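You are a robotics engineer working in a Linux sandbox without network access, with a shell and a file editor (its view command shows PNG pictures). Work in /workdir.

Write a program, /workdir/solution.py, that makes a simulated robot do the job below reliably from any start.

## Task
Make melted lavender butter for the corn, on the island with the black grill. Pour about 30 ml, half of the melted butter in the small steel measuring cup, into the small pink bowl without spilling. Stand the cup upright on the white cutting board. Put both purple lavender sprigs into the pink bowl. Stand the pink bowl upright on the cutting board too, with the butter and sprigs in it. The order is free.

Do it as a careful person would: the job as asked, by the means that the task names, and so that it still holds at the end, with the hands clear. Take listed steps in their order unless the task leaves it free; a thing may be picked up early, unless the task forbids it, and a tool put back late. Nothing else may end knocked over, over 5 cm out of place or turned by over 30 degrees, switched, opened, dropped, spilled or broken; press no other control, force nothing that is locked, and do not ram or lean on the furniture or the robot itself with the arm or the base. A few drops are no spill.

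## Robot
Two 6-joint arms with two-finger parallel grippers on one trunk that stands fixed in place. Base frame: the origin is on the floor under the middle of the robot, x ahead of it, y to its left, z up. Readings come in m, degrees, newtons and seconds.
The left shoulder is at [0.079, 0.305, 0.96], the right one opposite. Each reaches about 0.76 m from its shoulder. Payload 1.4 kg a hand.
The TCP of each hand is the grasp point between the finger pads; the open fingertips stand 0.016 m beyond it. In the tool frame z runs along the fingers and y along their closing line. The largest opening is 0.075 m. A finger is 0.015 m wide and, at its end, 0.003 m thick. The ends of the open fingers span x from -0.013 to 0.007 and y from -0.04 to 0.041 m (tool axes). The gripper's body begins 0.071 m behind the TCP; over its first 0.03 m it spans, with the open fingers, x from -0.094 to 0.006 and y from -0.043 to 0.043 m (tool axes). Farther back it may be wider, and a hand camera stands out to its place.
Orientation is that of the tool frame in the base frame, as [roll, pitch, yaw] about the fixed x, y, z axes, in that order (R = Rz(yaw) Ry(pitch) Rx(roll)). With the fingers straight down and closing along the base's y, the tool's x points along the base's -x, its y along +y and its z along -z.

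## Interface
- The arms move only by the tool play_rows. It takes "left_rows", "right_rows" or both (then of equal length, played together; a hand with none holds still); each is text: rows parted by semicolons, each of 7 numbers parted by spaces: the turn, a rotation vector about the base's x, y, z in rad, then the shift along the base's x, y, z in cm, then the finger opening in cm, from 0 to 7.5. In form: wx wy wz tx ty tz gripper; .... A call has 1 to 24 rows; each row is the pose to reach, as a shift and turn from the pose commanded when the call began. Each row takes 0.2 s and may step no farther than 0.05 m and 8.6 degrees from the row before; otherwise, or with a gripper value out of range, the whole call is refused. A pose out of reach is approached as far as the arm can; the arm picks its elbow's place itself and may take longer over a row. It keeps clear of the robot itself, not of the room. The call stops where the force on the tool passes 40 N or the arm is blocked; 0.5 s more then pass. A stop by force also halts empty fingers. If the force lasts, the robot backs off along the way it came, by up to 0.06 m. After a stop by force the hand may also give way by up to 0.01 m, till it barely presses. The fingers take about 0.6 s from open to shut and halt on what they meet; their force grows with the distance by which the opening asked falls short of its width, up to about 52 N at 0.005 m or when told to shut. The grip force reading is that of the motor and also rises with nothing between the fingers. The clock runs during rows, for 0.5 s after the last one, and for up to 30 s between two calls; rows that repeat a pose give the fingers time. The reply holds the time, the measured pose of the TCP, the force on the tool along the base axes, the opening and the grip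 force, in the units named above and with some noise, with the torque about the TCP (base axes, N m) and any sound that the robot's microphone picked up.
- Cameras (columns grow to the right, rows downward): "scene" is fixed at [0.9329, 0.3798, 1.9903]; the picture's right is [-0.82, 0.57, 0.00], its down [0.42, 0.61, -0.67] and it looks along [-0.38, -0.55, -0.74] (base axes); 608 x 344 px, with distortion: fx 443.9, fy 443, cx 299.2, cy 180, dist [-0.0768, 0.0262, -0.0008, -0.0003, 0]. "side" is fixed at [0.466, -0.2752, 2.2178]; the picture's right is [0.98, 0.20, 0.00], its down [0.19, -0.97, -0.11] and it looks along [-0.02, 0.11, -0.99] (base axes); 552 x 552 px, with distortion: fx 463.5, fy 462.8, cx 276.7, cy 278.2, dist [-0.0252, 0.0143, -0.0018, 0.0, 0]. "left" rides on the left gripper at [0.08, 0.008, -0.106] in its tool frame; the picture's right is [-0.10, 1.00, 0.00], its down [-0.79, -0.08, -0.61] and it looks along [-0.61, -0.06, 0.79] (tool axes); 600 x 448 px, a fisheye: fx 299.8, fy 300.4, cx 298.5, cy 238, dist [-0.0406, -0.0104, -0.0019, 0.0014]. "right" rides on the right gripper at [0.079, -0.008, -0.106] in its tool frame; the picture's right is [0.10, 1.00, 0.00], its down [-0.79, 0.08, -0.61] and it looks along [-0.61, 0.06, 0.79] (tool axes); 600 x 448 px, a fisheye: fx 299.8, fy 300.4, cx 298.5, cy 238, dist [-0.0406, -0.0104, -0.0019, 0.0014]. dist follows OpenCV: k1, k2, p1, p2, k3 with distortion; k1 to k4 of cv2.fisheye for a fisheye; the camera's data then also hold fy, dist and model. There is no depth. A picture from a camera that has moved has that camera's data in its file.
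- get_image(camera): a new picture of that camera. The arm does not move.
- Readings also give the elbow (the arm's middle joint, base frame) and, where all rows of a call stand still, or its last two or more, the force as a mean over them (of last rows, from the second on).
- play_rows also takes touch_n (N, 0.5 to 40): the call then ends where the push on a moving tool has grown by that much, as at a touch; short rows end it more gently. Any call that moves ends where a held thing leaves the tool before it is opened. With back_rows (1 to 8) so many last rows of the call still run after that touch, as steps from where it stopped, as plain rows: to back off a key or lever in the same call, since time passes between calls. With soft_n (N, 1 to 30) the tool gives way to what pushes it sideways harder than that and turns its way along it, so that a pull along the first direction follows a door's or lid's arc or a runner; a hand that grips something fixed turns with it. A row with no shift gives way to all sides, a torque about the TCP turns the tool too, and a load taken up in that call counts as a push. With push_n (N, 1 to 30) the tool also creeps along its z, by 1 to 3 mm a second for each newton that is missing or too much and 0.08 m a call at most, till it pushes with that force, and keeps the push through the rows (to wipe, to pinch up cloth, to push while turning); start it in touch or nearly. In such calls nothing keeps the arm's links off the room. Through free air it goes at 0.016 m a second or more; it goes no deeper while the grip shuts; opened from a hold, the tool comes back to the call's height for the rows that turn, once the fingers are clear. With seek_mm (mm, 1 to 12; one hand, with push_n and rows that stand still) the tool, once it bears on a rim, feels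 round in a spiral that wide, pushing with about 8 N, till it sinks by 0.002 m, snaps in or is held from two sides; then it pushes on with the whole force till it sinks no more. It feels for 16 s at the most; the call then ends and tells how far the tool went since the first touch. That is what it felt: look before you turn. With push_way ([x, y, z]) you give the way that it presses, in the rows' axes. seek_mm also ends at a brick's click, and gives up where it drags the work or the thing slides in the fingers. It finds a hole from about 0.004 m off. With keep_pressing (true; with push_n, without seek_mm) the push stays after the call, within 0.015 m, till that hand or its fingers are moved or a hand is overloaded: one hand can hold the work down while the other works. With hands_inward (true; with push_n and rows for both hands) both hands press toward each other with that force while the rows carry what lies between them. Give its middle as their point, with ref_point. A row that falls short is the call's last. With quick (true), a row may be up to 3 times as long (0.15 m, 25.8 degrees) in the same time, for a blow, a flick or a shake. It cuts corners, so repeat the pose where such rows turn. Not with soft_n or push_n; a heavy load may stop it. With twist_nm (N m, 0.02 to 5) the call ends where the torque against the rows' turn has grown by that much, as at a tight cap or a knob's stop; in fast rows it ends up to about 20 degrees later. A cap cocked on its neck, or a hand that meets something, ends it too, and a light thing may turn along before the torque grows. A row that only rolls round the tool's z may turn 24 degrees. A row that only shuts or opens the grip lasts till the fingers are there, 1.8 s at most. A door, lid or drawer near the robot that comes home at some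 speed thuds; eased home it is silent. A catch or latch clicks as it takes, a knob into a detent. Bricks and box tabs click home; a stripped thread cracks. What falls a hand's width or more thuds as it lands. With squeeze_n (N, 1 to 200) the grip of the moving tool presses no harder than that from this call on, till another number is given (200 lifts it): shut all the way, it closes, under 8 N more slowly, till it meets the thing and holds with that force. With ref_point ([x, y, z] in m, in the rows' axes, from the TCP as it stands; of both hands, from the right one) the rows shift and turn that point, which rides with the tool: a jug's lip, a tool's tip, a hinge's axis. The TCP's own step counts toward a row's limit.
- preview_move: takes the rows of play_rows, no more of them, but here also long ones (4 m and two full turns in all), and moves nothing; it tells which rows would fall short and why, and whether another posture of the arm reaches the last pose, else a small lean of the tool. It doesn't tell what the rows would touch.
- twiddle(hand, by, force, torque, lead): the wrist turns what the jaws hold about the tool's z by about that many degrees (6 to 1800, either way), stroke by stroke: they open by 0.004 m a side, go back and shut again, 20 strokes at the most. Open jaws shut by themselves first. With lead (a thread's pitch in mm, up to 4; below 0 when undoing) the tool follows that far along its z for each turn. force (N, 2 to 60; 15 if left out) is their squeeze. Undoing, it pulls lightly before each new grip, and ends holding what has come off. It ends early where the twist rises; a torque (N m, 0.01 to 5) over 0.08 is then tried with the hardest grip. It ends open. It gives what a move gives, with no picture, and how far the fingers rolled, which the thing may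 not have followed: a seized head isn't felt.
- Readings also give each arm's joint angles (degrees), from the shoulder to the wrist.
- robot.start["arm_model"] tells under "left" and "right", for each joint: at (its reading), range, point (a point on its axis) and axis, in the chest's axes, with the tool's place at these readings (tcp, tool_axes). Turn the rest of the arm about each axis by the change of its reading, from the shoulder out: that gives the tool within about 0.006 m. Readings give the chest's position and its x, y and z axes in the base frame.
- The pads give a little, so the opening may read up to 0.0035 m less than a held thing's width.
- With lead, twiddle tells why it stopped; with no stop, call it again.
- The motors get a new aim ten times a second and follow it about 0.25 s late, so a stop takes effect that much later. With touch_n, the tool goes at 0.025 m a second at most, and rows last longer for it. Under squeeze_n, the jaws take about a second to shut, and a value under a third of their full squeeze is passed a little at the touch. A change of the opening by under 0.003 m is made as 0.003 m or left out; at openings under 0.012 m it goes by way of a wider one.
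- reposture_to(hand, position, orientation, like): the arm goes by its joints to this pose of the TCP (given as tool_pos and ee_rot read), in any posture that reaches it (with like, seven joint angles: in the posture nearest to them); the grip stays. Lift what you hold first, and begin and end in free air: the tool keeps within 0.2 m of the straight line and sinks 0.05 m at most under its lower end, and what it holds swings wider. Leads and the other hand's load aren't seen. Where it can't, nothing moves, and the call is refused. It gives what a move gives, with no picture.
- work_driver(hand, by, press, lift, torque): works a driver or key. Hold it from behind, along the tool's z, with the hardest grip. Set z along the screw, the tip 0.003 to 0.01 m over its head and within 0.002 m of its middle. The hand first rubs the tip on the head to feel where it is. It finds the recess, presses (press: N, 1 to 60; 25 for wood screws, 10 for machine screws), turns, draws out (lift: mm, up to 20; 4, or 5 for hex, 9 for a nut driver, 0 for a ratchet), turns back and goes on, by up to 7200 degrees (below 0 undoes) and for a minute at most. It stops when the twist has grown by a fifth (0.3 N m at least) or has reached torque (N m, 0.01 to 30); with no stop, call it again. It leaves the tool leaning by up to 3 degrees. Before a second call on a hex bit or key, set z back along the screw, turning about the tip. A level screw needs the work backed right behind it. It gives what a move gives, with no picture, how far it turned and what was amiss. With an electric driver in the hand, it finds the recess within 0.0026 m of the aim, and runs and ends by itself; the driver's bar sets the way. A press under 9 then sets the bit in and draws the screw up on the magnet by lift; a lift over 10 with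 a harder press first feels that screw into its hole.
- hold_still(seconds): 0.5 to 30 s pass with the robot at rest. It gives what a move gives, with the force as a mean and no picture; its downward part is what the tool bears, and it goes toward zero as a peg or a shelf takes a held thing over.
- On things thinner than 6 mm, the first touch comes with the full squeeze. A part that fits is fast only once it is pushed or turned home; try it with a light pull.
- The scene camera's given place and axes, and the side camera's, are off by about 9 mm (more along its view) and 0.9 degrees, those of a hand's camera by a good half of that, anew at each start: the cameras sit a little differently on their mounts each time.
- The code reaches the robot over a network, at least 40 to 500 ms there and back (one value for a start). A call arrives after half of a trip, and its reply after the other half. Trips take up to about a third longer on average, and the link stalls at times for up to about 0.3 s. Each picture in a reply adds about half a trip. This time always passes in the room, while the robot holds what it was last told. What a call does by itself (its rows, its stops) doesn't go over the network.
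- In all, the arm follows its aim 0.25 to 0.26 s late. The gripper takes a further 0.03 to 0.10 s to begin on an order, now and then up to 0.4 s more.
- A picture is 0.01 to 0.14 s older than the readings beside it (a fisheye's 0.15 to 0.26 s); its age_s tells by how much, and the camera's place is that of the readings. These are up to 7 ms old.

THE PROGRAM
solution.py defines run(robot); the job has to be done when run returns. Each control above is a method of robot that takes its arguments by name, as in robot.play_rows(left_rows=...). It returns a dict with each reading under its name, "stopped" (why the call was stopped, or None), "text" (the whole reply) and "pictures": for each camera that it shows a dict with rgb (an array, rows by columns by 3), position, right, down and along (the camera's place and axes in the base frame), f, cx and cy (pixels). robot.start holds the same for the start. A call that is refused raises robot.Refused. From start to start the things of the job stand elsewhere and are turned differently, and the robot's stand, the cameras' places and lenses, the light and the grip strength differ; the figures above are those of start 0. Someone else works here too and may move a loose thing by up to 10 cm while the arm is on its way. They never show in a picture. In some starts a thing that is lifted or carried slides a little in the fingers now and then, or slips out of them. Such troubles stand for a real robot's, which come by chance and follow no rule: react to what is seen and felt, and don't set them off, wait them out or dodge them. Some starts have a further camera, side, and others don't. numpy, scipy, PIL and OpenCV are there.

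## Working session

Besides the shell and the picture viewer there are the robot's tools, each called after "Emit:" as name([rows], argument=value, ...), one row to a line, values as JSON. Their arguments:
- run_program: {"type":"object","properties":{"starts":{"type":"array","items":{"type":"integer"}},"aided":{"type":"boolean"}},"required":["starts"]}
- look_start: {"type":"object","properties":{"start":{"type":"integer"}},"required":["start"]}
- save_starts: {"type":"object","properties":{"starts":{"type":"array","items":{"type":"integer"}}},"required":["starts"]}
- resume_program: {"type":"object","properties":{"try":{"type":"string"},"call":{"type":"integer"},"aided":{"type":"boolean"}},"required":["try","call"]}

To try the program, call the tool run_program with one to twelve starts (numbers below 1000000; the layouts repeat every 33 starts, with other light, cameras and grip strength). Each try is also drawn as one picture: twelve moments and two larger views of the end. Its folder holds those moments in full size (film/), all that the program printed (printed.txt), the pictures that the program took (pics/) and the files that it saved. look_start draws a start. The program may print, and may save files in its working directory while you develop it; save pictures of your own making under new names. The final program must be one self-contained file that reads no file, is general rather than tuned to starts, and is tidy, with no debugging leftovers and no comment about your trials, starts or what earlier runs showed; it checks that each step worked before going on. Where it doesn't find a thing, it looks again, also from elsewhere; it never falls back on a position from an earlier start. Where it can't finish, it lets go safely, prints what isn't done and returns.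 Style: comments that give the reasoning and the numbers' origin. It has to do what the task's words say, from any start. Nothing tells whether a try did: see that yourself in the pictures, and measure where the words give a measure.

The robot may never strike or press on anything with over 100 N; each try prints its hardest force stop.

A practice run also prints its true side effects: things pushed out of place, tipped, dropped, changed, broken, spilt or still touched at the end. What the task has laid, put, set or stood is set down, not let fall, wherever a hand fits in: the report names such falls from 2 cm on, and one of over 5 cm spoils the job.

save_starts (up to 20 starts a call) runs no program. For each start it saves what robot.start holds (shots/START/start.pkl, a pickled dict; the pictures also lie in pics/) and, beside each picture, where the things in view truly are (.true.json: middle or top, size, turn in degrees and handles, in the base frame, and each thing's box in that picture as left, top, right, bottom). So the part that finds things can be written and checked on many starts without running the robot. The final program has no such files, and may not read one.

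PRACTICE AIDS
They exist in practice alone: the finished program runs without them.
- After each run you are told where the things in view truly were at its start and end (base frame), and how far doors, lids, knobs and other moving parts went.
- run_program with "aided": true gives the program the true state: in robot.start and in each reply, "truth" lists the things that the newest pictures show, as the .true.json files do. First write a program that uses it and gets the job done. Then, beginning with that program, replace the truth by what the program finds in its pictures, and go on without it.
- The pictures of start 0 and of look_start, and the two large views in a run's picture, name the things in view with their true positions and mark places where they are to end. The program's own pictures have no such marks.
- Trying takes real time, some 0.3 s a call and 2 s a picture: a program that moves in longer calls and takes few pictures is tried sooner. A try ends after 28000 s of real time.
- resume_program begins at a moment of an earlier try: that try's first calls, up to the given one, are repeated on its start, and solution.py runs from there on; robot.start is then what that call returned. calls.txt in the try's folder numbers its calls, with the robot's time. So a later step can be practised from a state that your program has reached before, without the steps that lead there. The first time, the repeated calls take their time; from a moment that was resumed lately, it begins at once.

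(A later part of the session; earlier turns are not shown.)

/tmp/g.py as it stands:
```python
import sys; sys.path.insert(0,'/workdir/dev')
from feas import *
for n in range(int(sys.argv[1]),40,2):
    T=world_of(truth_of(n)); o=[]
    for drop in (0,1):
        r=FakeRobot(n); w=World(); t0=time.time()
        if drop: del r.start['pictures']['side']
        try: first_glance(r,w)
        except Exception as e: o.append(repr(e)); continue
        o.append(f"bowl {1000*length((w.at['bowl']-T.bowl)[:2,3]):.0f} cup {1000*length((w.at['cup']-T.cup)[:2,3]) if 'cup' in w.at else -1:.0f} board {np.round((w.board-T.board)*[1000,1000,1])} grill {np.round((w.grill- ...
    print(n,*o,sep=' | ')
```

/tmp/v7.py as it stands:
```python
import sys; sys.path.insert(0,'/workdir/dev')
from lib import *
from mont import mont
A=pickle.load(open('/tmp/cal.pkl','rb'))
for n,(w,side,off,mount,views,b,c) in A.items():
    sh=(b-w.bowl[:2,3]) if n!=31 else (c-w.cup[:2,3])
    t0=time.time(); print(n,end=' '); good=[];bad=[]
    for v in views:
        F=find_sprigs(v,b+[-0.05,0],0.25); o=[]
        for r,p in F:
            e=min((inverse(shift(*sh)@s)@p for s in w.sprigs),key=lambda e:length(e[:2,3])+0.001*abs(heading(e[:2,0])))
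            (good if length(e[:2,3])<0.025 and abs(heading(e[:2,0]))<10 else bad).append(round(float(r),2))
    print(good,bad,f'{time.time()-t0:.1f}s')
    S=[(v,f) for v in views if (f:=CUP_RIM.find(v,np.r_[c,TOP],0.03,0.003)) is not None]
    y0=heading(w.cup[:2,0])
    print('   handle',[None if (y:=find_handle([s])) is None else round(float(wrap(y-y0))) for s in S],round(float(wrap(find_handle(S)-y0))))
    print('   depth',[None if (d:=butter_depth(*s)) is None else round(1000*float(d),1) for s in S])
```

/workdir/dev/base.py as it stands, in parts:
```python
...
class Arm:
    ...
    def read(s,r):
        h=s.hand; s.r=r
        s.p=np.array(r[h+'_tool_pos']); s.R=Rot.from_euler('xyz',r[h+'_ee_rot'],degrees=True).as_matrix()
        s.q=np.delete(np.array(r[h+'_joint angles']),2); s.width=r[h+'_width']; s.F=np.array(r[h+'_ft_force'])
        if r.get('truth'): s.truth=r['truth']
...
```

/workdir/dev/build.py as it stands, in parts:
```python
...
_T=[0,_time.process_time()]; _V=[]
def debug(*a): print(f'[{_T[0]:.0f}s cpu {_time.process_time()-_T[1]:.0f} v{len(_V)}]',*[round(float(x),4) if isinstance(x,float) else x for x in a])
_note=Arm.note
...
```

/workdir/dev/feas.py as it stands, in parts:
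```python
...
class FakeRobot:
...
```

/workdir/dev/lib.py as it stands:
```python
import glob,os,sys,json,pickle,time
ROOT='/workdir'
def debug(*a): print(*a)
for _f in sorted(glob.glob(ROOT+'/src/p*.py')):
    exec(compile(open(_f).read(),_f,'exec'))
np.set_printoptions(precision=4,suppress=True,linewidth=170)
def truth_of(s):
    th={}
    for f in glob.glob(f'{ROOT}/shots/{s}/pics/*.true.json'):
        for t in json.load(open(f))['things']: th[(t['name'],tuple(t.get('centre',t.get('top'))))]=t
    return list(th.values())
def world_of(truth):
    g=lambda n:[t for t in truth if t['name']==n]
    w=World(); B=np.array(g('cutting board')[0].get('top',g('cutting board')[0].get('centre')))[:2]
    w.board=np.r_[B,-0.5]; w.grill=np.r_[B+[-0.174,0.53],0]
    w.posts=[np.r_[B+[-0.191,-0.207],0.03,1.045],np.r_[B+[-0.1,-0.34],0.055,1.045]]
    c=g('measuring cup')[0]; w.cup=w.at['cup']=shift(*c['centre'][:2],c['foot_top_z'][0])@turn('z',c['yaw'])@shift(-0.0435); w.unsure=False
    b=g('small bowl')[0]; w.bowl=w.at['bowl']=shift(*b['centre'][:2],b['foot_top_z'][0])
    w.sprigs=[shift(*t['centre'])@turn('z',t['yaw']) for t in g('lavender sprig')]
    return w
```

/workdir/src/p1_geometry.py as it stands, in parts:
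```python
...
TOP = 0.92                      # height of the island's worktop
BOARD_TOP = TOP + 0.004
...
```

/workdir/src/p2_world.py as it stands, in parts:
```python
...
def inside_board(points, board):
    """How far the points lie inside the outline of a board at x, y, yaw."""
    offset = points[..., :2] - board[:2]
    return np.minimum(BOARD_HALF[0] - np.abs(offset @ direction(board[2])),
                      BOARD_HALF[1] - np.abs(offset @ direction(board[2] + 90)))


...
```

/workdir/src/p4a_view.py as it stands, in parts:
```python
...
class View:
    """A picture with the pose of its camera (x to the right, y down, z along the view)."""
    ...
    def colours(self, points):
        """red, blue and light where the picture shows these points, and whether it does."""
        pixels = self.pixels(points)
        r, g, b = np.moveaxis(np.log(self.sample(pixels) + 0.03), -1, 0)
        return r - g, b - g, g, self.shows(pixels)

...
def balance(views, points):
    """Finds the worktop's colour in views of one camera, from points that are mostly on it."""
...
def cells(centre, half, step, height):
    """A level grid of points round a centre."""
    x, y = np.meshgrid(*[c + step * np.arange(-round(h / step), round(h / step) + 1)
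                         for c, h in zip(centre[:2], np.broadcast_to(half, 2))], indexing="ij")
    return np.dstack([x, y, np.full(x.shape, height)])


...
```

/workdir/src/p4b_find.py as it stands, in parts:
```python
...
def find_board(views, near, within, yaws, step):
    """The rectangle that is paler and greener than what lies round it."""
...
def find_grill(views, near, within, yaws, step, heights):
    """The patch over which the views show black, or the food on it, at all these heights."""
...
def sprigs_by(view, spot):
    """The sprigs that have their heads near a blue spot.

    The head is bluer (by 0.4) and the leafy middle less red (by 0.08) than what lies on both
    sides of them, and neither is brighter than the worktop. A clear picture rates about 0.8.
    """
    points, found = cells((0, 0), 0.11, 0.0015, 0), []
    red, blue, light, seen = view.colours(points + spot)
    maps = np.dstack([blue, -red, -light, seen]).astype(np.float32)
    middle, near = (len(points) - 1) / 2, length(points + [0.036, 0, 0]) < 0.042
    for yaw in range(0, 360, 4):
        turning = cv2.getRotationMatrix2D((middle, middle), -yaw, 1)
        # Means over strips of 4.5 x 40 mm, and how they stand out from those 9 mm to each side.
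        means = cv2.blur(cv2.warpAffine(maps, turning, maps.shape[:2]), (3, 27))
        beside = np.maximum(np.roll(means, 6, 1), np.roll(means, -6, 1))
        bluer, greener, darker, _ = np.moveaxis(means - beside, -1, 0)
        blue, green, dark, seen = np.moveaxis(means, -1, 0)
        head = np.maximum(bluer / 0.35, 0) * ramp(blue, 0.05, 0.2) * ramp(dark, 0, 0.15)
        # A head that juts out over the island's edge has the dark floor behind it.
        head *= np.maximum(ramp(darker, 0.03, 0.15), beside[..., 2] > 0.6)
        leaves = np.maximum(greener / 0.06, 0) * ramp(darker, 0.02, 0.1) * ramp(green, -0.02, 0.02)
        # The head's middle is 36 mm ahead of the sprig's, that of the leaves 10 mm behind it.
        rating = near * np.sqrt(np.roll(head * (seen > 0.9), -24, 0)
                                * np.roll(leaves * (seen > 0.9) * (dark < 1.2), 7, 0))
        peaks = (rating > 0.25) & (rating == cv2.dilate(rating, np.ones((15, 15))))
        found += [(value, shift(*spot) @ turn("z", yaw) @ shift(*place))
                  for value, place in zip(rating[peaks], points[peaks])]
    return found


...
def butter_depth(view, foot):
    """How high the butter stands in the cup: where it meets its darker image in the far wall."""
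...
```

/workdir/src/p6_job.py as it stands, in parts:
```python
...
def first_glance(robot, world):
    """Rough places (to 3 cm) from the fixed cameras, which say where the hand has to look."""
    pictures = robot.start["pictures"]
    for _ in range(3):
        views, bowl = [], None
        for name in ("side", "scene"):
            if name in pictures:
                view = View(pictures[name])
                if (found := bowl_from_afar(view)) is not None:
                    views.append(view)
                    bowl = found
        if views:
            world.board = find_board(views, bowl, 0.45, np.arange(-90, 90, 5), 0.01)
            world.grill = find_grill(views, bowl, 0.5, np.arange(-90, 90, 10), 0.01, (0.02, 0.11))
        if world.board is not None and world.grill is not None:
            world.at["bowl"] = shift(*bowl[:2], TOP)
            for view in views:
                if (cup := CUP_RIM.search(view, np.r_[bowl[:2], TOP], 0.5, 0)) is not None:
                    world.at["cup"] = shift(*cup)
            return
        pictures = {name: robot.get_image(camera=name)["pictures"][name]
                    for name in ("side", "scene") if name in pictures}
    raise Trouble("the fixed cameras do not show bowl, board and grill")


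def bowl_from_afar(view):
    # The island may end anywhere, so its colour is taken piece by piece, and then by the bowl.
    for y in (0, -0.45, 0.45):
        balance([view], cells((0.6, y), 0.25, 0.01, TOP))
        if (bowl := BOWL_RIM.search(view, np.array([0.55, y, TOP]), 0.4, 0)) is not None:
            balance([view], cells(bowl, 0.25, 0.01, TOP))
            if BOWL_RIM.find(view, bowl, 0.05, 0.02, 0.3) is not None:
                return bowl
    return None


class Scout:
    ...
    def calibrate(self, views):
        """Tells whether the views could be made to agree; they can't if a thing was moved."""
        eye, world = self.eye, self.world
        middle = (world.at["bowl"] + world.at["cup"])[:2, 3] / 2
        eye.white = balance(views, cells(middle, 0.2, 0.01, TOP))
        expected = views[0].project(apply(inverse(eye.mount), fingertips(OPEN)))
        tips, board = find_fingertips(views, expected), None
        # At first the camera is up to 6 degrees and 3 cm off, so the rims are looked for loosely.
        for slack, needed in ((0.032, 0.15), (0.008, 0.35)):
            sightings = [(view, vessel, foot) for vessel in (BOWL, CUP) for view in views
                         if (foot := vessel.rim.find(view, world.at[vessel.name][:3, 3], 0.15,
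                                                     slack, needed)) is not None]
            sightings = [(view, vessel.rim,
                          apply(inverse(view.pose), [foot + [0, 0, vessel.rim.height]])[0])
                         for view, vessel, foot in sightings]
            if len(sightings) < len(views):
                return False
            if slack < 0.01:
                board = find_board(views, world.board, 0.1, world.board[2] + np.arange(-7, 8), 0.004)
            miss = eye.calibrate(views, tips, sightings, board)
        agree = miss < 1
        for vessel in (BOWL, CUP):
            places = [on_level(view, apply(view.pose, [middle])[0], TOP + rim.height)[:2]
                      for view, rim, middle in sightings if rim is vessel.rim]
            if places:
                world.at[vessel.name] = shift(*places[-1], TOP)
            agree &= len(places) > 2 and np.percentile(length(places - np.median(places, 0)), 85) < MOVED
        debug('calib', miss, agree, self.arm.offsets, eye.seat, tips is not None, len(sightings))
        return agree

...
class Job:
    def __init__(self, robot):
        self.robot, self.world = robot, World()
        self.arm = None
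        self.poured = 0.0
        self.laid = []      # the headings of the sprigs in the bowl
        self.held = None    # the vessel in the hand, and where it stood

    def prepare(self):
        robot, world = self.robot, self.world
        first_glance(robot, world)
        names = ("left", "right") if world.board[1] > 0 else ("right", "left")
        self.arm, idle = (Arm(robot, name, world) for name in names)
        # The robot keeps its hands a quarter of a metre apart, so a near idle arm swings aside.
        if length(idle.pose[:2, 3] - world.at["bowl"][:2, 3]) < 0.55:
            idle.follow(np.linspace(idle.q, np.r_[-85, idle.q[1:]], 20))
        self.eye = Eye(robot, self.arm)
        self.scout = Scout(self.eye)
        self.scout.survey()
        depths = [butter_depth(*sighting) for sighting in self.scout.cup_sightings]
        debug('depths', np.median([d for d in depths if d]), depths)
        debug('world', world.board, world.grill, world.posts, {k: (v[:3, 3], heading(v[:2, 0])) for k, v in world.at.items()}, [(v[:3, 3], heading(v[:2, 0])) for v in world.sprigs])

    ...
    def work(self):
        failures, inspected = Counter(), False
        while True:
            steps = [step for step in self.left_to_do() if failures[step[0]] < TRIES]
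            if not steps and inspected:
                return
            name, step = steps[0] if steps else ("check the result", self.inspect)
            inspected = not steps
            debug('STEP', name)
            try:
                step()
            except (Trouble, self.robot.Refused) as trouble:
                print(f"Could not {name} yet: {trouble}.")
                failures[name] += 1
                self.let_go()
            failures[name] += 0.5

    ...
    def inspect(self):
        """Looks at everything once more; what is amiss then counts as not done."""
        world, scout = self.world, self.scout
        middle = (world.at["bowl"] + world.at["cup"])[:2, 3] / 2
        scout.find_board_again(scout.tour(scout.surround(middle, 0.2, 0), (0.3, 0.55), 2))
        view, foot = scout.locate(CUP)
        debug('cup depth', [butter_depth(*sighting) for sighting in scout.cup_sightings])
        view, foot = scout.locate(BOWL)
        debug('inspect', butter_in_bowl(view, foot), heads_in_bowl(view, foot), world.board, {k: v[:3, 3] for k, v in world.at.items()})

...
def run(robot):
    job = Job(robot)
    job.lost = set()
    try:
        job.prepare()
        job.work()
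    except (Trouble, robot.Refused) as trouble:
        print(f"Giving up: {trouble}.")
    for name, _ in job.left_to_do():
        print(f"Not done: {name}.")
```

```bash
cd /workdir; python3 - <<'E'
import re
p='src/p6_job.py'; s=open(p).read()
s=s.replace("""            world.board = find_board(views, bowl, 0.45, np.arange(-90, 90, 5), 0.01)
            world.grill = find_grill(views, bowl, 0.5, np.arange(-90, 90, 10), 0.01, (0.02, 0.11))
""","""            # The island lies across the robot's front, and the grill stands square on it.
            near, within = (0.7, bowl[1]), (0.3, 0.5)
            world.board = find_board(views, near, within, np.arange(-90, 90, 5), 0.01)
            world.grill = find_grill(views, near, within, np.arange(-30, 31, 10), 0.01, (0.02, 0.11))
""")
s=s.replace("""        self.held = None    # the vessel in the hand, and where it stood
""","""        self.held = None    # the vessel in the hand, and where it stood
        self.lost = set()   # vessels that are not where they were thought to be
""").replace("    job.lost = set()\n","")
open(p,'w').write(s)
E
(python3 /tmp/g.py 0 > /tmp/g0.txt &  python3 /tmp/g.py 1 > /tmp/g1.txt; wait); sort -n /tmp/g0.txt /tmp/g1.txt | cut -c1-190; python3 /tmp/v7.py; python3 dev/build.py
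```

```text
0 | bowl 18 cup 18 board [-6. 12.  0.] grill [-2. 12.  0.] 7s | bowl 18 cup 18 board [-16.  -8.   0.] grill [-2. -8.  0.] 4s
1 | bowl 11 cup 6 board [4. 2. 0.] grill [8. 2. 0.] 5s | bowl 11 cup -1 board [ 4. -8.  0.] grill [ -2. -18.   0.] 3s
2 | bowl 14 cup 16 board [14.  2.  0.] grill [8. 2. 0.] 5s | bowl 14 cup 16 board [24. -8.  0.] grill [18. -8.  0.] 3s
3 | bowl 19 cup 16 board [ 4. -0.  0.] grill [-2. -0.  0.] 3s | bowl 19 cup 16 board [-16.  10.   0.] grill [-32.  10.   0.] 2s
4 | bowl 8 cup 3 board [ 4. -4.  0.] grill [-2. -4.  0.] 4s | bowl 8 cup 3 board [ 4. -4.  0.] grill [-12.   6.   0.] 3s
5 | bowl 19 cup 17 board [4. 8. 0.] grill [-2.  8.  0.] 4s | bowl 19 cup 17 board [ 4. 18.  0.] grill [-2.  8.  0.] 3s
6 | bowl 16 cup 16 board [4. 1. 0.] grill [ -2.  -9. -10.] 4s | bowl 16 cup 16 board [14. -9.  0.] grill [18.  1.  0.] 3s
7 | bowl 25 cup 11 board [ 24. -10.   0.] grill [8. 0. 0.] 5s | bowl 25 cup -1 board [ 24. -20.   0.] grill [ -2. -20.   0.] 3s
8 | bowl 22 cup 21 board [14.  2.  0.] grill [8. 2. 0.] 3s | bowl 22 cup 21 board [14. -8.  0.] grill [ 18. -18.   0.] 2s
9 | bowl 16 cup 17 board [-6. 24.  0.] grill [-12.  34.   0.] 3s | bowl 16 cup 17 board [-16.  -6.   0.] grill [-22. -16.   0.] 3s
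10 | bowl 13 cup 10 board [ 4. -2.  0.] grill [ 8. -2.  0.] 4s | bowl 13 cup 10 board [ -6. -12.   0.] grill [ -2. -22.   0.] 3s
11 | bowl 28 cup 26 board [14.  9.  0.] grill [ 8. 19.  0.] 3s | bowl 28 cup 26 board [ 14. -11.   0.] grill [ 28. -11.   0.] 2s
12 | bowl 18 cup 16 board [-6. -8.  0.] grill [-12. -18.   0.] 4s | bowl 18 cup 16 board [-16.  -8.   0.] grill [-22. -18.   0.] 3s
13 | bowl 11 cup 11 board [ 4. 17.  0.] grill [ 8. -3.  0.] 3s | bowl 11 cup 11 board [14. 17.  0.] grill [ 8. -3.  0.] 3s
14 | bowl 25 cup 22 board [ 4. 20.  0.] grill [ 8. 10.  0.] 5s | bowl 25 cup 22 board [-6. 20.  0.] grill [ -2.  30. -10.] 4s
15 | bowl 28 cup 30 board [ 4. -3.  0.] grill [8. 7. 0.] 3s | bowl 28 cup 30 board [14. -3.  0.] grill [ 8. -3.  0.] 2s
16 | bowl 12 cup 12 board [14. -4.  0.] grill [ 8. -4.  0.] 5s | bowl 12 cup 12 board [ 4. -4.  0.] grill [-12.  -4.   0.] 4s
17 | bowl 9 cup 11 board [ 4. 12.  0.] grill [ 8. 12.  0.] 3s | bowl 9 cup 11 board [ 4. -8.  0.] grill [ -2. -18.   0.] 2s
18 | bowl 12 cup 14 board [-6. 10.  0.] grill [-2.  0.  0.] 5s | bowl 12 cup 14 board [-6. 10.  0.] grill [-2. 10.  0.] 3s
19 | bowl 32 cup 19 board [ 4. -5.  0.] grill [-2. 55.  0.] 3s | bowl 32 cup 19 board [ 4. 25.  0.] grill [-2. 45. 10.] 2s
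20 | bowl 4 cup 3 board [ 4. -3.  0.] grill [18. -3.  0.] 4s | bowl 4 cup 3 board [ 4. -3.  0.] grill [-92.  -3. -10.] 3s
21 | bowl 16 cup 20 board [34.  1.  0.] grill [-12.   1.   0.] 3s | bowl 16 cup 20 board [-26.   1.   0.] grill [-12.   1.   0.] 2s
22 | bowl 36 cup 37 board [-16.  33.   0.] grill [18. 13.  0.] 4s | bowl 36 cup 37 board [-16.  33.   0.] grill [-22.  33.   0.] 3s
23 | bowl 18 cup 13 board [-6. -7.  0.] grill [8. 3. 0.] 3s | bowl 18 cup 13 board [ -6. -17.   0.] grill [  8. -27.   0.] 2s
24 | bowl 19 cup 20 board [-16.  10.   0.] grill [-12.  10.   0.] 4s | bowl 19 cup 20 board [-16.  10.   0.] grill [-22.  10.   0.] 3s
25 | bowl 9 cup 9 board [-6. -5.  0.] grill [-12.   5.   0.] 4s | bowl 9 cup 9 board [4. 5. 0.] grill [-2.  5.  0.] 3s
26 | bowl 18 cup 19 board [ 4. -7.  0.] grill [-22. -17.  10.] 4s | bowl 18 cup 19 board [ -6. -17.   0.] grill [ -2. -27.   0.] 3s
27 | bowl 13 cup 12 board [  4. -12.   0.] grill [-12.  -3.   0.] 6s | bowl 13 cup 12 board [ -6. -12.   0.] grill [-12. -13.   0.] 5s
28 | bowl 16 cup 13 board [-6. -4.  0.] grill [-12.  -4.   0.] 5s | bowl 16 cup 13 board [-16.  -4.   0.] grill [-32.  -4.   0.] 3s
29 | bowl 22 cup 20 board [ 4. 19.  0.] grill [-2.  9.  0.] 7s | bowl 22 cup 20 board [-6. 19.  0.] grill [-12.   9.   0.] 3s
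30 | bowl 14 cup 17 board [ 4. 12.  0.] grill [-2. 12.  0.] 4s | bowl 14 cup 17 board [14. -8.  0.] grill [-32. -18.   0.] 2s
31 | bowl 20 cup 21 board [-16.  -2.   0.] grill [ 8. -2.  0.] 4s | AttributeError("'FakeRobot' object has no attribute 'get_image'")
32 | bowl 17 cup 20 board [4. 3. 0.] grill [ 8. -7.  0.] 4s | bowl 17 cup 20 board [ -6. -17.   0.] grill [-12. -27.   0.] 3s
33 | bowl 18 cup 14 board [-6. 15.  0.] grill [-12.  15.   0.] 3s | bowl 18 cup 14 board [-6. 15.  0.] grill [-12.   5.   0.] 3s
34 | bowl 39 cup 49 board [14. -5.  0.] grill [-2.  5.  0.] 4s | bowl 39 cup 49 board [ 24. -55.   0.] grill [ 38. -55. -10.] 3s
35 | bowl 16 cup 11 board [4. 1. 0.] grill [-2. -9.  0.] 6s | bowl 16 cup 11 board [-16.   1.   0.] grill [-12.  -9.   0.] 4s
36 | bowl 30 cup 28 board [14.  5.  0.] grill [28. -5.  0.] 4s | bowl 30 cup 28 board [24.  5.  0.] grill [38.  5.  0.] 3s
37 | bowl 21 cup 20 board [-6.  5.  0.] grill [-2. 15.  0.] 5s | bowl 21 cup 20 board [-16.   5.   0.] grill [ -2.  25. -10.] 3s
38 | bowl 27 cup 26 board [-6.  5.  0.] grill [-2.  5.  0.] 3s | bowl 27 cup 26 board [24. -5.  0.] grill [ 18. -15.   0.] 3s
39 | bowl 16 cup 19 board [4. 5. 0.] grill [-2. 15.  0.] 4s | bowl 16 cup 19 board [ 4. 15.  0.] grill [-2. 15.  0.] 3s
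0 [0.52, 0.43, 0.84, 0.75, 0.63, 0.61, 0.85, 0.72, 0.68, 0.92, 0.3] [0.27] 19.7s
   handle [2, 0, 0, 0, 0, 2, 0, -174] 2
   depth [18.0, 21.0, 19.5, 20.5, 21.5, 21.0, 21.5, 20.5]
12 [0.46, 0.64, 0.4, 0.72, 0.59, 0.8, 0.69, 0.88, 0.72, 0.93, 0.56] [0.26] 17.4s
   handle [1, -1, -3, -1, -1, 1, 1] -1
   depth [18.5, 22.0, 20.0, 21.0, 21.5, 21.0, None]
16 [0.81, 0.47, 0.5, 0.53, 0.8, 0.56, 0.67, 0.49, 0.97, 0.94, 0.78, 0.86] [] 17.0s
   handle [None, -3, -1, -1, -1, -1, 1] -1
   depth [21.0, 21.0, 21.5, 18.0, None, 21.0, 20.5]
2 [0.59, 0.35, 0.7, 0.55, 0.25, 0.82, 0.5, 0.8, 0.49, 0.71, 0.69] [0.27] 27.1s
   handle [-1, None, 1, -1, 1, 1, -1] 1
   depth [20.5, 12.5, 21.0, 21.5, 20.0, 20.5, 21.5]
21 [0.55, 0.74, 0.5, 0.71, 0.65, 0.68, 0.65, 0.8, 0.74, 0.81, 0.54, 0.99, 0.78] [] 22.7s
   handle [-1, 1, None, None, 1, 1, 3] 1
   depth [19.0, 21.5, None, 21.0, 21.0, 21.0, 21.5]
31 [0.62, 0.41, 0.57, 0.69, 0.76, 0.82, 0.65, 0.68, 0.65, 0.81, 0.64, 0.79, 0.8, 0.77] [] 18.2s
   handle [4, 2, 2, 2, 0, 2, 2] 2
   depth [21.0, None, 21.5, 18.0, 20.5, 21.0, 21.0]
7 [0.51, 0.46, 0.71, 0.63, 0.78, 0.72, 0.81, 0.79, 0.65, 0.54] [] 26.7s
   handle [1, -1, 1, 3, -1, -1, -53, -9] 1
   depth [20.0, 20.5, None, 21.0, 19.5, 22.0, 19.0, None]
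```

```bash
cd /workdir; ls shots/31/pics; sed -i 's/peaks = (rating > 0.25) & (rating == cv2.dilate(rating, np.ones((15, 15))))/peaks = (rating > 0.32) \& (rating == cv2.dilate(rating, np.ones((15, 15))))/' src/p4b_find.py; grep -n "rating > 0.32" src/p4b_find.py
cat > /tmp/g31.py <<'E'
import sys; sys.path.insert(0,'/workdir/dev')
from feas import *
r=FakeRobot(31); T=world_of(truth_of(31))
v=View(r.start['pictures']['scene']); b=bowl_from_afar(v); print(b,v.white)
pts=cells((0.7,b[1]),0.6,0.004,BOARD_TOP)
red,blue,light,seen=v.colours(pts)
ins=inside_board(pts,T.board)>0.03; out=(inside_board(pts,T.board)<-0.02)&(inside_board(pts,T.board)>-0.05)
for nm,m in (('in',ins),('out',out)): print(nm,[np.percentile(a[m&seen],[10,50,90]) for a in (red,blue,light)],seen[m].mean())
cv2.imwrite('/tmp/s31.png',cv2.resize(r.start['pictures']['scene']['rgb'][...,::-1],None,fx=2,fy=2))
E
python3 /tmp/g31.py
```

```text
000_left.json
000_left.png
000_left.true.json
000_right.json
000_right.png
000_right.true.json
000_scene.json
000_scene.png
000_scene.true.json
000_side.json
000_side.png
000_side.true.json
233:        peaks = (rating > 0.32) & (rating == cv2.dilate(rating, np.ones((15, 15))))
[ 0.5    -0.0637  0.92  ] [196.8604 179.2786 126.9519]
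in [array([-0.0067, -0.0017,  0.0041]), array([-0.0132, -0.0003,  0.0127]), array([-0.0069,  0.0197,  0.0389])] 1.0
out [array([0.0346, 0.0511, 0.213 ]), array([-0.3786, -0.1078,  0.0347]), array([-1.2947, -0.1181, -0.0543])] 1.0
```

View /tmp/s31.png

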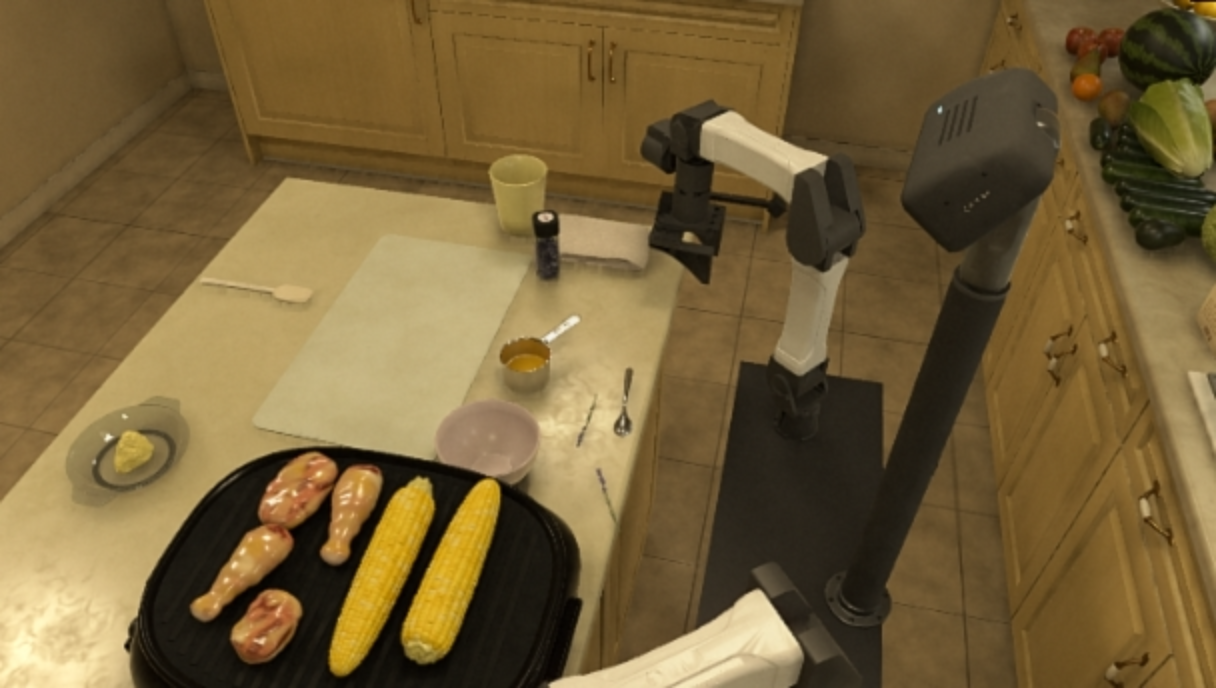

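```bash
cd /workdir; python3 - <<'E'
p='src/p6_job.py'; s=open(p).read()
s=s.replace("balance([view], cells(bowl, 0.25, 0.01, TOP))","balance([view], cells(bowl, (0.12, 0.35), 0.01, TOP))")
s=s.replace("eye.white = balance(views, cells(middle, 0.2, 0.01, TOP))","eye.white = balance(views, cells(middle, (0.14, 0.25), 0.01, TOP))")
open(p,'w').write(s)
E
(python3 /tmp/g.py 0 > /tmp/g0.txt &  python3 /tmp/g.py 1 > /tmp/g1.txt; wait); sort -n /tmp/g0.txt /tmp/g1.txt | python3 -c "
import sys,re
for l in sys.stdin:
    v=[abs(float(x)) for x in re.findall(r'-?\d+\.?',l.split('|',1)[1])]
    if max(v)>45 or 'Error' in l or 'cup -1' in l: print(l.strip())
"; python3 dev/build.py
```

```text
1 | bowl 11 cup 6 board [4. 2. 0.] grill [8. 2. 0.] 7s | bowl 11 cup -1 board [ 4. -8.  0.] grill [ -2. -18.   0.] 4s
7 | bowl 25 cup 11 board [ 24. -10.   0.] grill [8. 0. 0.] 4s | bowl 25 cup -1 board [ 24. -20.   0.] grill [ -2. -20.   0.] 3s
19 | bowl 32 cup 19 board [ 4. -5.  0.] grill [-2. 55.  0.] 3s | bowl 32 cup 19 board [ 4. 25.  0.] grill [-2. 45. 10.] 2s
20 | bowl 4 cup 3 board [ 4. -3.  0.] grill [18. -3.  0.] 4s | bowl 4 cup 3 board [ 4. -3.  0.] grill [-92.  -3. -10.] 3s
34 | bowl 39 cup 49 board [14. -5.  0.] grill [ 48. -95.  10.] 4s | bowl 39 cup 49 board [ 34. -55.   0.] grill [ 48. -95.  10.] 3s
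```

Emit:
run_program(starts=[0])

```text
start 0: the program ran to its end; ended at 330 s after 176 calls; force stops 0; side effects: none; picture: runs/012_start0/film.png
truly, at the start (base frame, m): measuring cup middle [0.478, -0.483, 0.946], turned -86.0 degrees; small bowl middle [0.484, -0.192, 0.957], turned 90.0 degrees; cutting board top [0.716, -0.402, 0.924], turned 90.0 degrees; lavender sprig middle [0.32, -0.194, 0.924], turned 44.0 degrees; pink bowl top [0.484, -0.192, 0.927], turned 90.0 degrees; lavender sprig middle [0.38, -0.239, 0.924], turned -85.0 degrees; teaspoon middle [0.325, -0.333, 0.928], turned -83.0 degrees; electric grill cord middle [0.449, 0.534, 0.93]; corn cob middle [0.428, 0.098, 1.077], turned -90.0 degrees; jar cap middle [0.525, -0.609, 1.032], turned 117.0 degrees; lavender jar middle [0.525, -0.609, 0.976], turned 117.0 degrees; dish towel middle [0.449, -0.704, 0.938], its own corners [[0.524, -0.667, 0.934], [0.523, -0.738, 0.927], [0.542, -0.737, 0.939], [0.554, -0.69, 0.926]], 20% lying open; corn cob middle [0.504, 0.126, 1.076], turned 90.0 degrees; chicken thigh middle [0.603, 0.218, 1.066]; grill plate middle [0.542, 0.128, 1.048], turned 90.0 degrees; electric grill plug middle [0.4, 0.733, 1.015], turned 0.0 degrees
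truly, at the end (base frame, m): measuring cup middle [0.664, -0.471, 0.95], turned -65.0 degrees; small bowl middle [0.653, -0.222, 0.961], turned 86.0 degrees; cutting board top [0.716, -0.402, 0.924], turned 90.0 degrees; lavender sprig middle [0.652, -0.223, 0.963], turned -44.0 degrees; pink bowl top [0.653, -0.222, 0.931], turned 86.0 degrees; lavender sprig middle [0.638, -0.221, 0.964], turned -50.0 degrees; electric grill cord middle [0.449, 0.534, 0.93]; cutting board middle [0.716, -0.402, 0.922], turned 89.0 degrees; teaspoon middle [0.325, -0.333, 0.928], turned -83.0 degrees; corn cob middle [0.428, 0.098, 1.077], turned -90.0 degrees; jar cap middle [0.525, -0.609, 1.032], turned 117.0 degrees; corn cob middle [0.504, 0.126, 1.076], turned 90.0 degrees; chicken drumstick middle [0.579, 0.046, 1.066]; lavender jar middle [0.525, -0.609, 0.976], turned 117.0 degrees; chicken thigh middle [0.603, 0.218, 1.066]; grill plate middle [0.542, 0.128, 1.048], turned 90.0 degrees
butter
[103s cpu 54 v10] hover cup [ 0.0023 -0.0016 -0.002 ] -60.0 0.0118
[111s cpu 54 v10] at grasp [-0.0011 -0.0003  0.0006]
[112s cpu 54 v10] width 0.0057
[117s cpu 54 v10] lifted [ 0.0066 -0.0043  1.      0.0004  0.0009  0.03  ] 0.0053
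[118s cpu 54 v10] pour 0.022 120 -180
[136s cpu 56 v11] aim [-0.0024  0.0002  0.0006]
[141s cpu 56 v12] meter 38 37.6 0.0 [ 0.0012  0.0009 -0.0001]
[146s cpu 57 v13] meter 42.0 42.1 0.0 [ 0.0016  0.0004 -0.0002]
[150s cpu 57 v14] meter 46.0 46.0 0.0 [0.0019 0.0006 0.0006]
[155s cpu 57 v15] meter 50.0 49.8 11.7242 [0.0021 0.0006 0.0007]
[156s cpu 57 v16] meter 50.0 49.8 12.3734 [0.0021 0.0005 0.0007]
[161s cpu 58 v17] meter 54.0 54.3 19.6153 [0.0022 0.0002 0.0009]
[163s cpu 58 v18] meter 54.0 54.3 21.1432 [0.0021 0.0002 0.0009]
[164s cpu 58 v19] meter 54.0 54.3 22.8838 [0.0022 0.0001 0.0009]
[165s cpu 58 v20] meter 54.0 54.4 22.9012 [0.0028 0.0001 0.0012]
[170s cpu 59 v21] meter 56.2 56.1 29.5068 [ 0.0026 -0.0009  0.0006]
[176s cpu 59 v21] place cup 0.0189 [ 0.643  -0.4242] 0.075
[193s cpu 60 v21] stood [-0.0144 -0.0261  0.9996  0.0016  0.0027  0.0046] 0.0053
[204s cpu 61 v23] STEP put the sprigs into the bowl
[212s cpu 63 v24] hover sprig [0.002 0.003 0.   ] 0.0 0.0222 [ 0.1736  0.     -0.9848]
[222s cpu 63 v24] pressed [ 0.0049 -0.0005  0.0007]
[225s cpu 63 v24] pressed [0.0048 0.0022 0.0007]
[226s cpu 63 v24] width 0.0072
[235s cpu 63 v25] over bowl [ 0.0034 -0.0049 -0.0007] 0.0155 0.0072
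[245s cpu 63 v25] STEP put the sprigs into the bowl
[248s cpu 65 v26] hover sprig [0.0046 0.0007 0.    ] 0.0 0.0123 [ 0.      0.0872 -0.9962]
[256s cpu 65 v26] pressed [-0.0006  0.0026  0.002 ]
[260s cpu 65 v26] pressed [-0.0008 -0.001   0.0014]
[262s cpu 65 v26] width 0.0057
[267s cpu 65 v27] over bowl [-0.0006  0.0029  0.0008] 0.0165 0.0057
[277s cpu 65 v27] STEP stand the bowl on the board
[280s cpu 66 v28] hover bowl [ 0.001  -0.0018  0.0011] -150.0 0.0148
[285s cpu 66 v28] at grasp [ 0.0007 -0.0003  0.0004]
[287s cpu 66 v28] width 0.0072
[292s cpu 66 v28] lifted [ 0.0017 -0.0001  1.      0.0014  0.0001  0.0279] 0.0072
[292s cpu 66 v28] place bowl 0.016 [ 0.643  -0.2142] 0.075
[302s cpu 66 v28] stood [-0.0321  0.0044  0.9995  0.0032 -0.0009 -0.003 ] 0.0072
[310s cpu 68 v29] STEP check the result
[325s cpu 72 v32] cup depth [0.014000000000000009, None, None, 0.01450000000000001]
[330s cpu 73 v33] inspect 27.4146 1.3292 [ 0.722  -0.3902  0.    ] {'cup': array([ 0.6478, -0.4207,  0.9265]), 'bowl': array([ 0.656 , -0.2125,  0.9241])}
```

View /workdir/runs/012_start0/film.png

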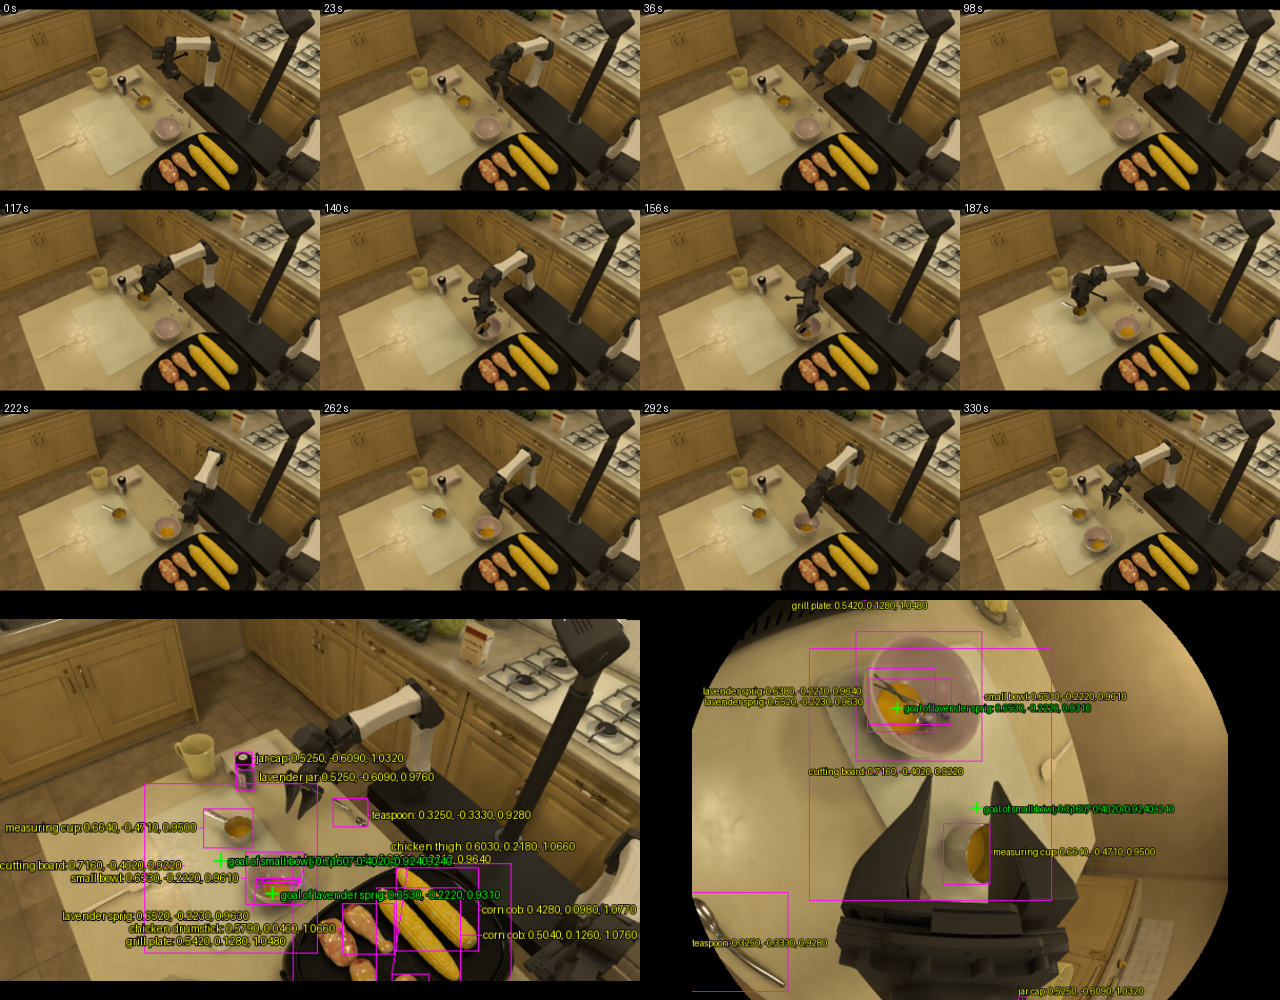

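```bash
cd /workdir; head -12 runs/012_start0/printed.txt | cut -c1-400; ls runs/012_start0 | head -60 | tr '\n' ' '; ls runs/012_start0/film; du -sh runs; df -h . | tail -1
```

```text
[41s cpu 21 v7] calib 0.1667 True [-0.0321 -0.0138 -0.2937  0.1802 -1.9794  1.8623] [-0.0019  0.0028 -0.0034 -0.2032  0.1422 -0.0835] True 14
[64s cpu 52 v9] depths 0.0213 [0.019500000000000014, 0.021500000000000016, 0.020500000000000015, None, 0.021000000000000015, 0.022000000000000016, 0.022000000000000016]
[64s cpu 52 v9] world [ 0.718  -0.3942  0.    ] [0.556  0.1438 6.    ] [array([ 0.526 , -0.6022,  0.032 ,  1.045 ]), array([ 0.646 , -0.7622,  0.065 ,  1.045 ])] {'bowl': (array([ 0.4857, -0.1826,  0.9207]), 0.0), 'cup': (array([ 0.4761, -0.4326,  0.923 ]), -84.0)} [(array([ 0.3181, -0.19  ,  0.924 ]), 44.0), (array([ 0.3823, -0.2338,  0.924 ]), -84.00000000000003)]
[64s cpu 52 v9] STEP pour the butter
[103s cpu 54 v10] hover cup [ 0.0023 -0.0016 -0.002 ] -60.0 0.0118
[111s cpu 54 v10] at grasp [-0.0011 -0.0003  0.0006]
[112s cpu 54 v10] width 0.0057
[117s cpu 54 v10] lifted [ 0.0066 -0.0043  1.      0.0004  0.0009  0.03  ] 0.0053
[118s cpu 54 v10] pour 0.022 120 -180
[136s cpu 56 v11] aim [-0.0024  0.0002  0.0006]
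[141s cpu 56 v12] meter 38 37.6 0.0 [ 0.0012  0.0009 -0.0001]
[146s cpu 57 v13] meter 42.0 42.1 0.0 [ 0.0016  0.0004 -0.0002]
calls.txt film film.png my_v000.pkl my_v001.pkl my_v002.pkl my_v003.pkl my_v004.pkl my_v005.pkl my_v006.pkl my_v007.pkl my_v008.pkl my_v009.pkl my_v010.pkl my_v011.pkl my_v012.pkl my_v013.pkl my_v014.pkl my_v015.pkl my_v016.pkl my_v017.pkl my_v018.pkl my_v019.pkl my_v020.pkl my_v021.pkl my_v022.pkl my_v023.pkl my_v024.pkl my_v025.pkl my_v026.pkl my_v027.pkl my_v028.pkl my_v029.pkl my_v030.pkl my_v031.pkl my_v032.pkl pics printed.txt solution.py 00_0s.png
01_23s.png
02_36s.png
03_98s.png
04_117s.png
05_140s.png
06_156s.png
07_187s.png
08_222s.png
09_262s.png
10_292s.png
11_330s.png
531M	runs
/dev/vda        252G  2.5G   79G   3% /
```

```bash
cd /workdir; python3 - <<'E'
p='dev/build.py'; s=open(p).read()
s=s.replace("""if isinstance(x,float) else x for x in a])""","""if isinstance(x,float) else x for x in a],file=open('log.txt','a'))""")
open(p,'w').write(s)
p='src/p6_job.py'; s=open(p).read()
s=s.replace("""                print(f"Could not {name} yet: {trouble}.")
""","""                print(f"Could not {name} yet: {trouble}.")
                debug('TROUBLE', name, trouble)
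""")
s=s.replace("debug('depths', np.median([d for d in depths if d]), depths)","debug('depths', np.median([d for d in depths if d]), np.array([d for d in depths if d]))")
s=s.replace("debug('cup depth', [butter_depth(*sighting) for sighting in scout.cup_sightings])","debug('cup depth', np.array([butter_depth(*sighting) or 0 for sighting in scout.cup_sightings]))")
open(p,'w').write(s)
E
python3 dev/build.py
```

```text
(no output)
```

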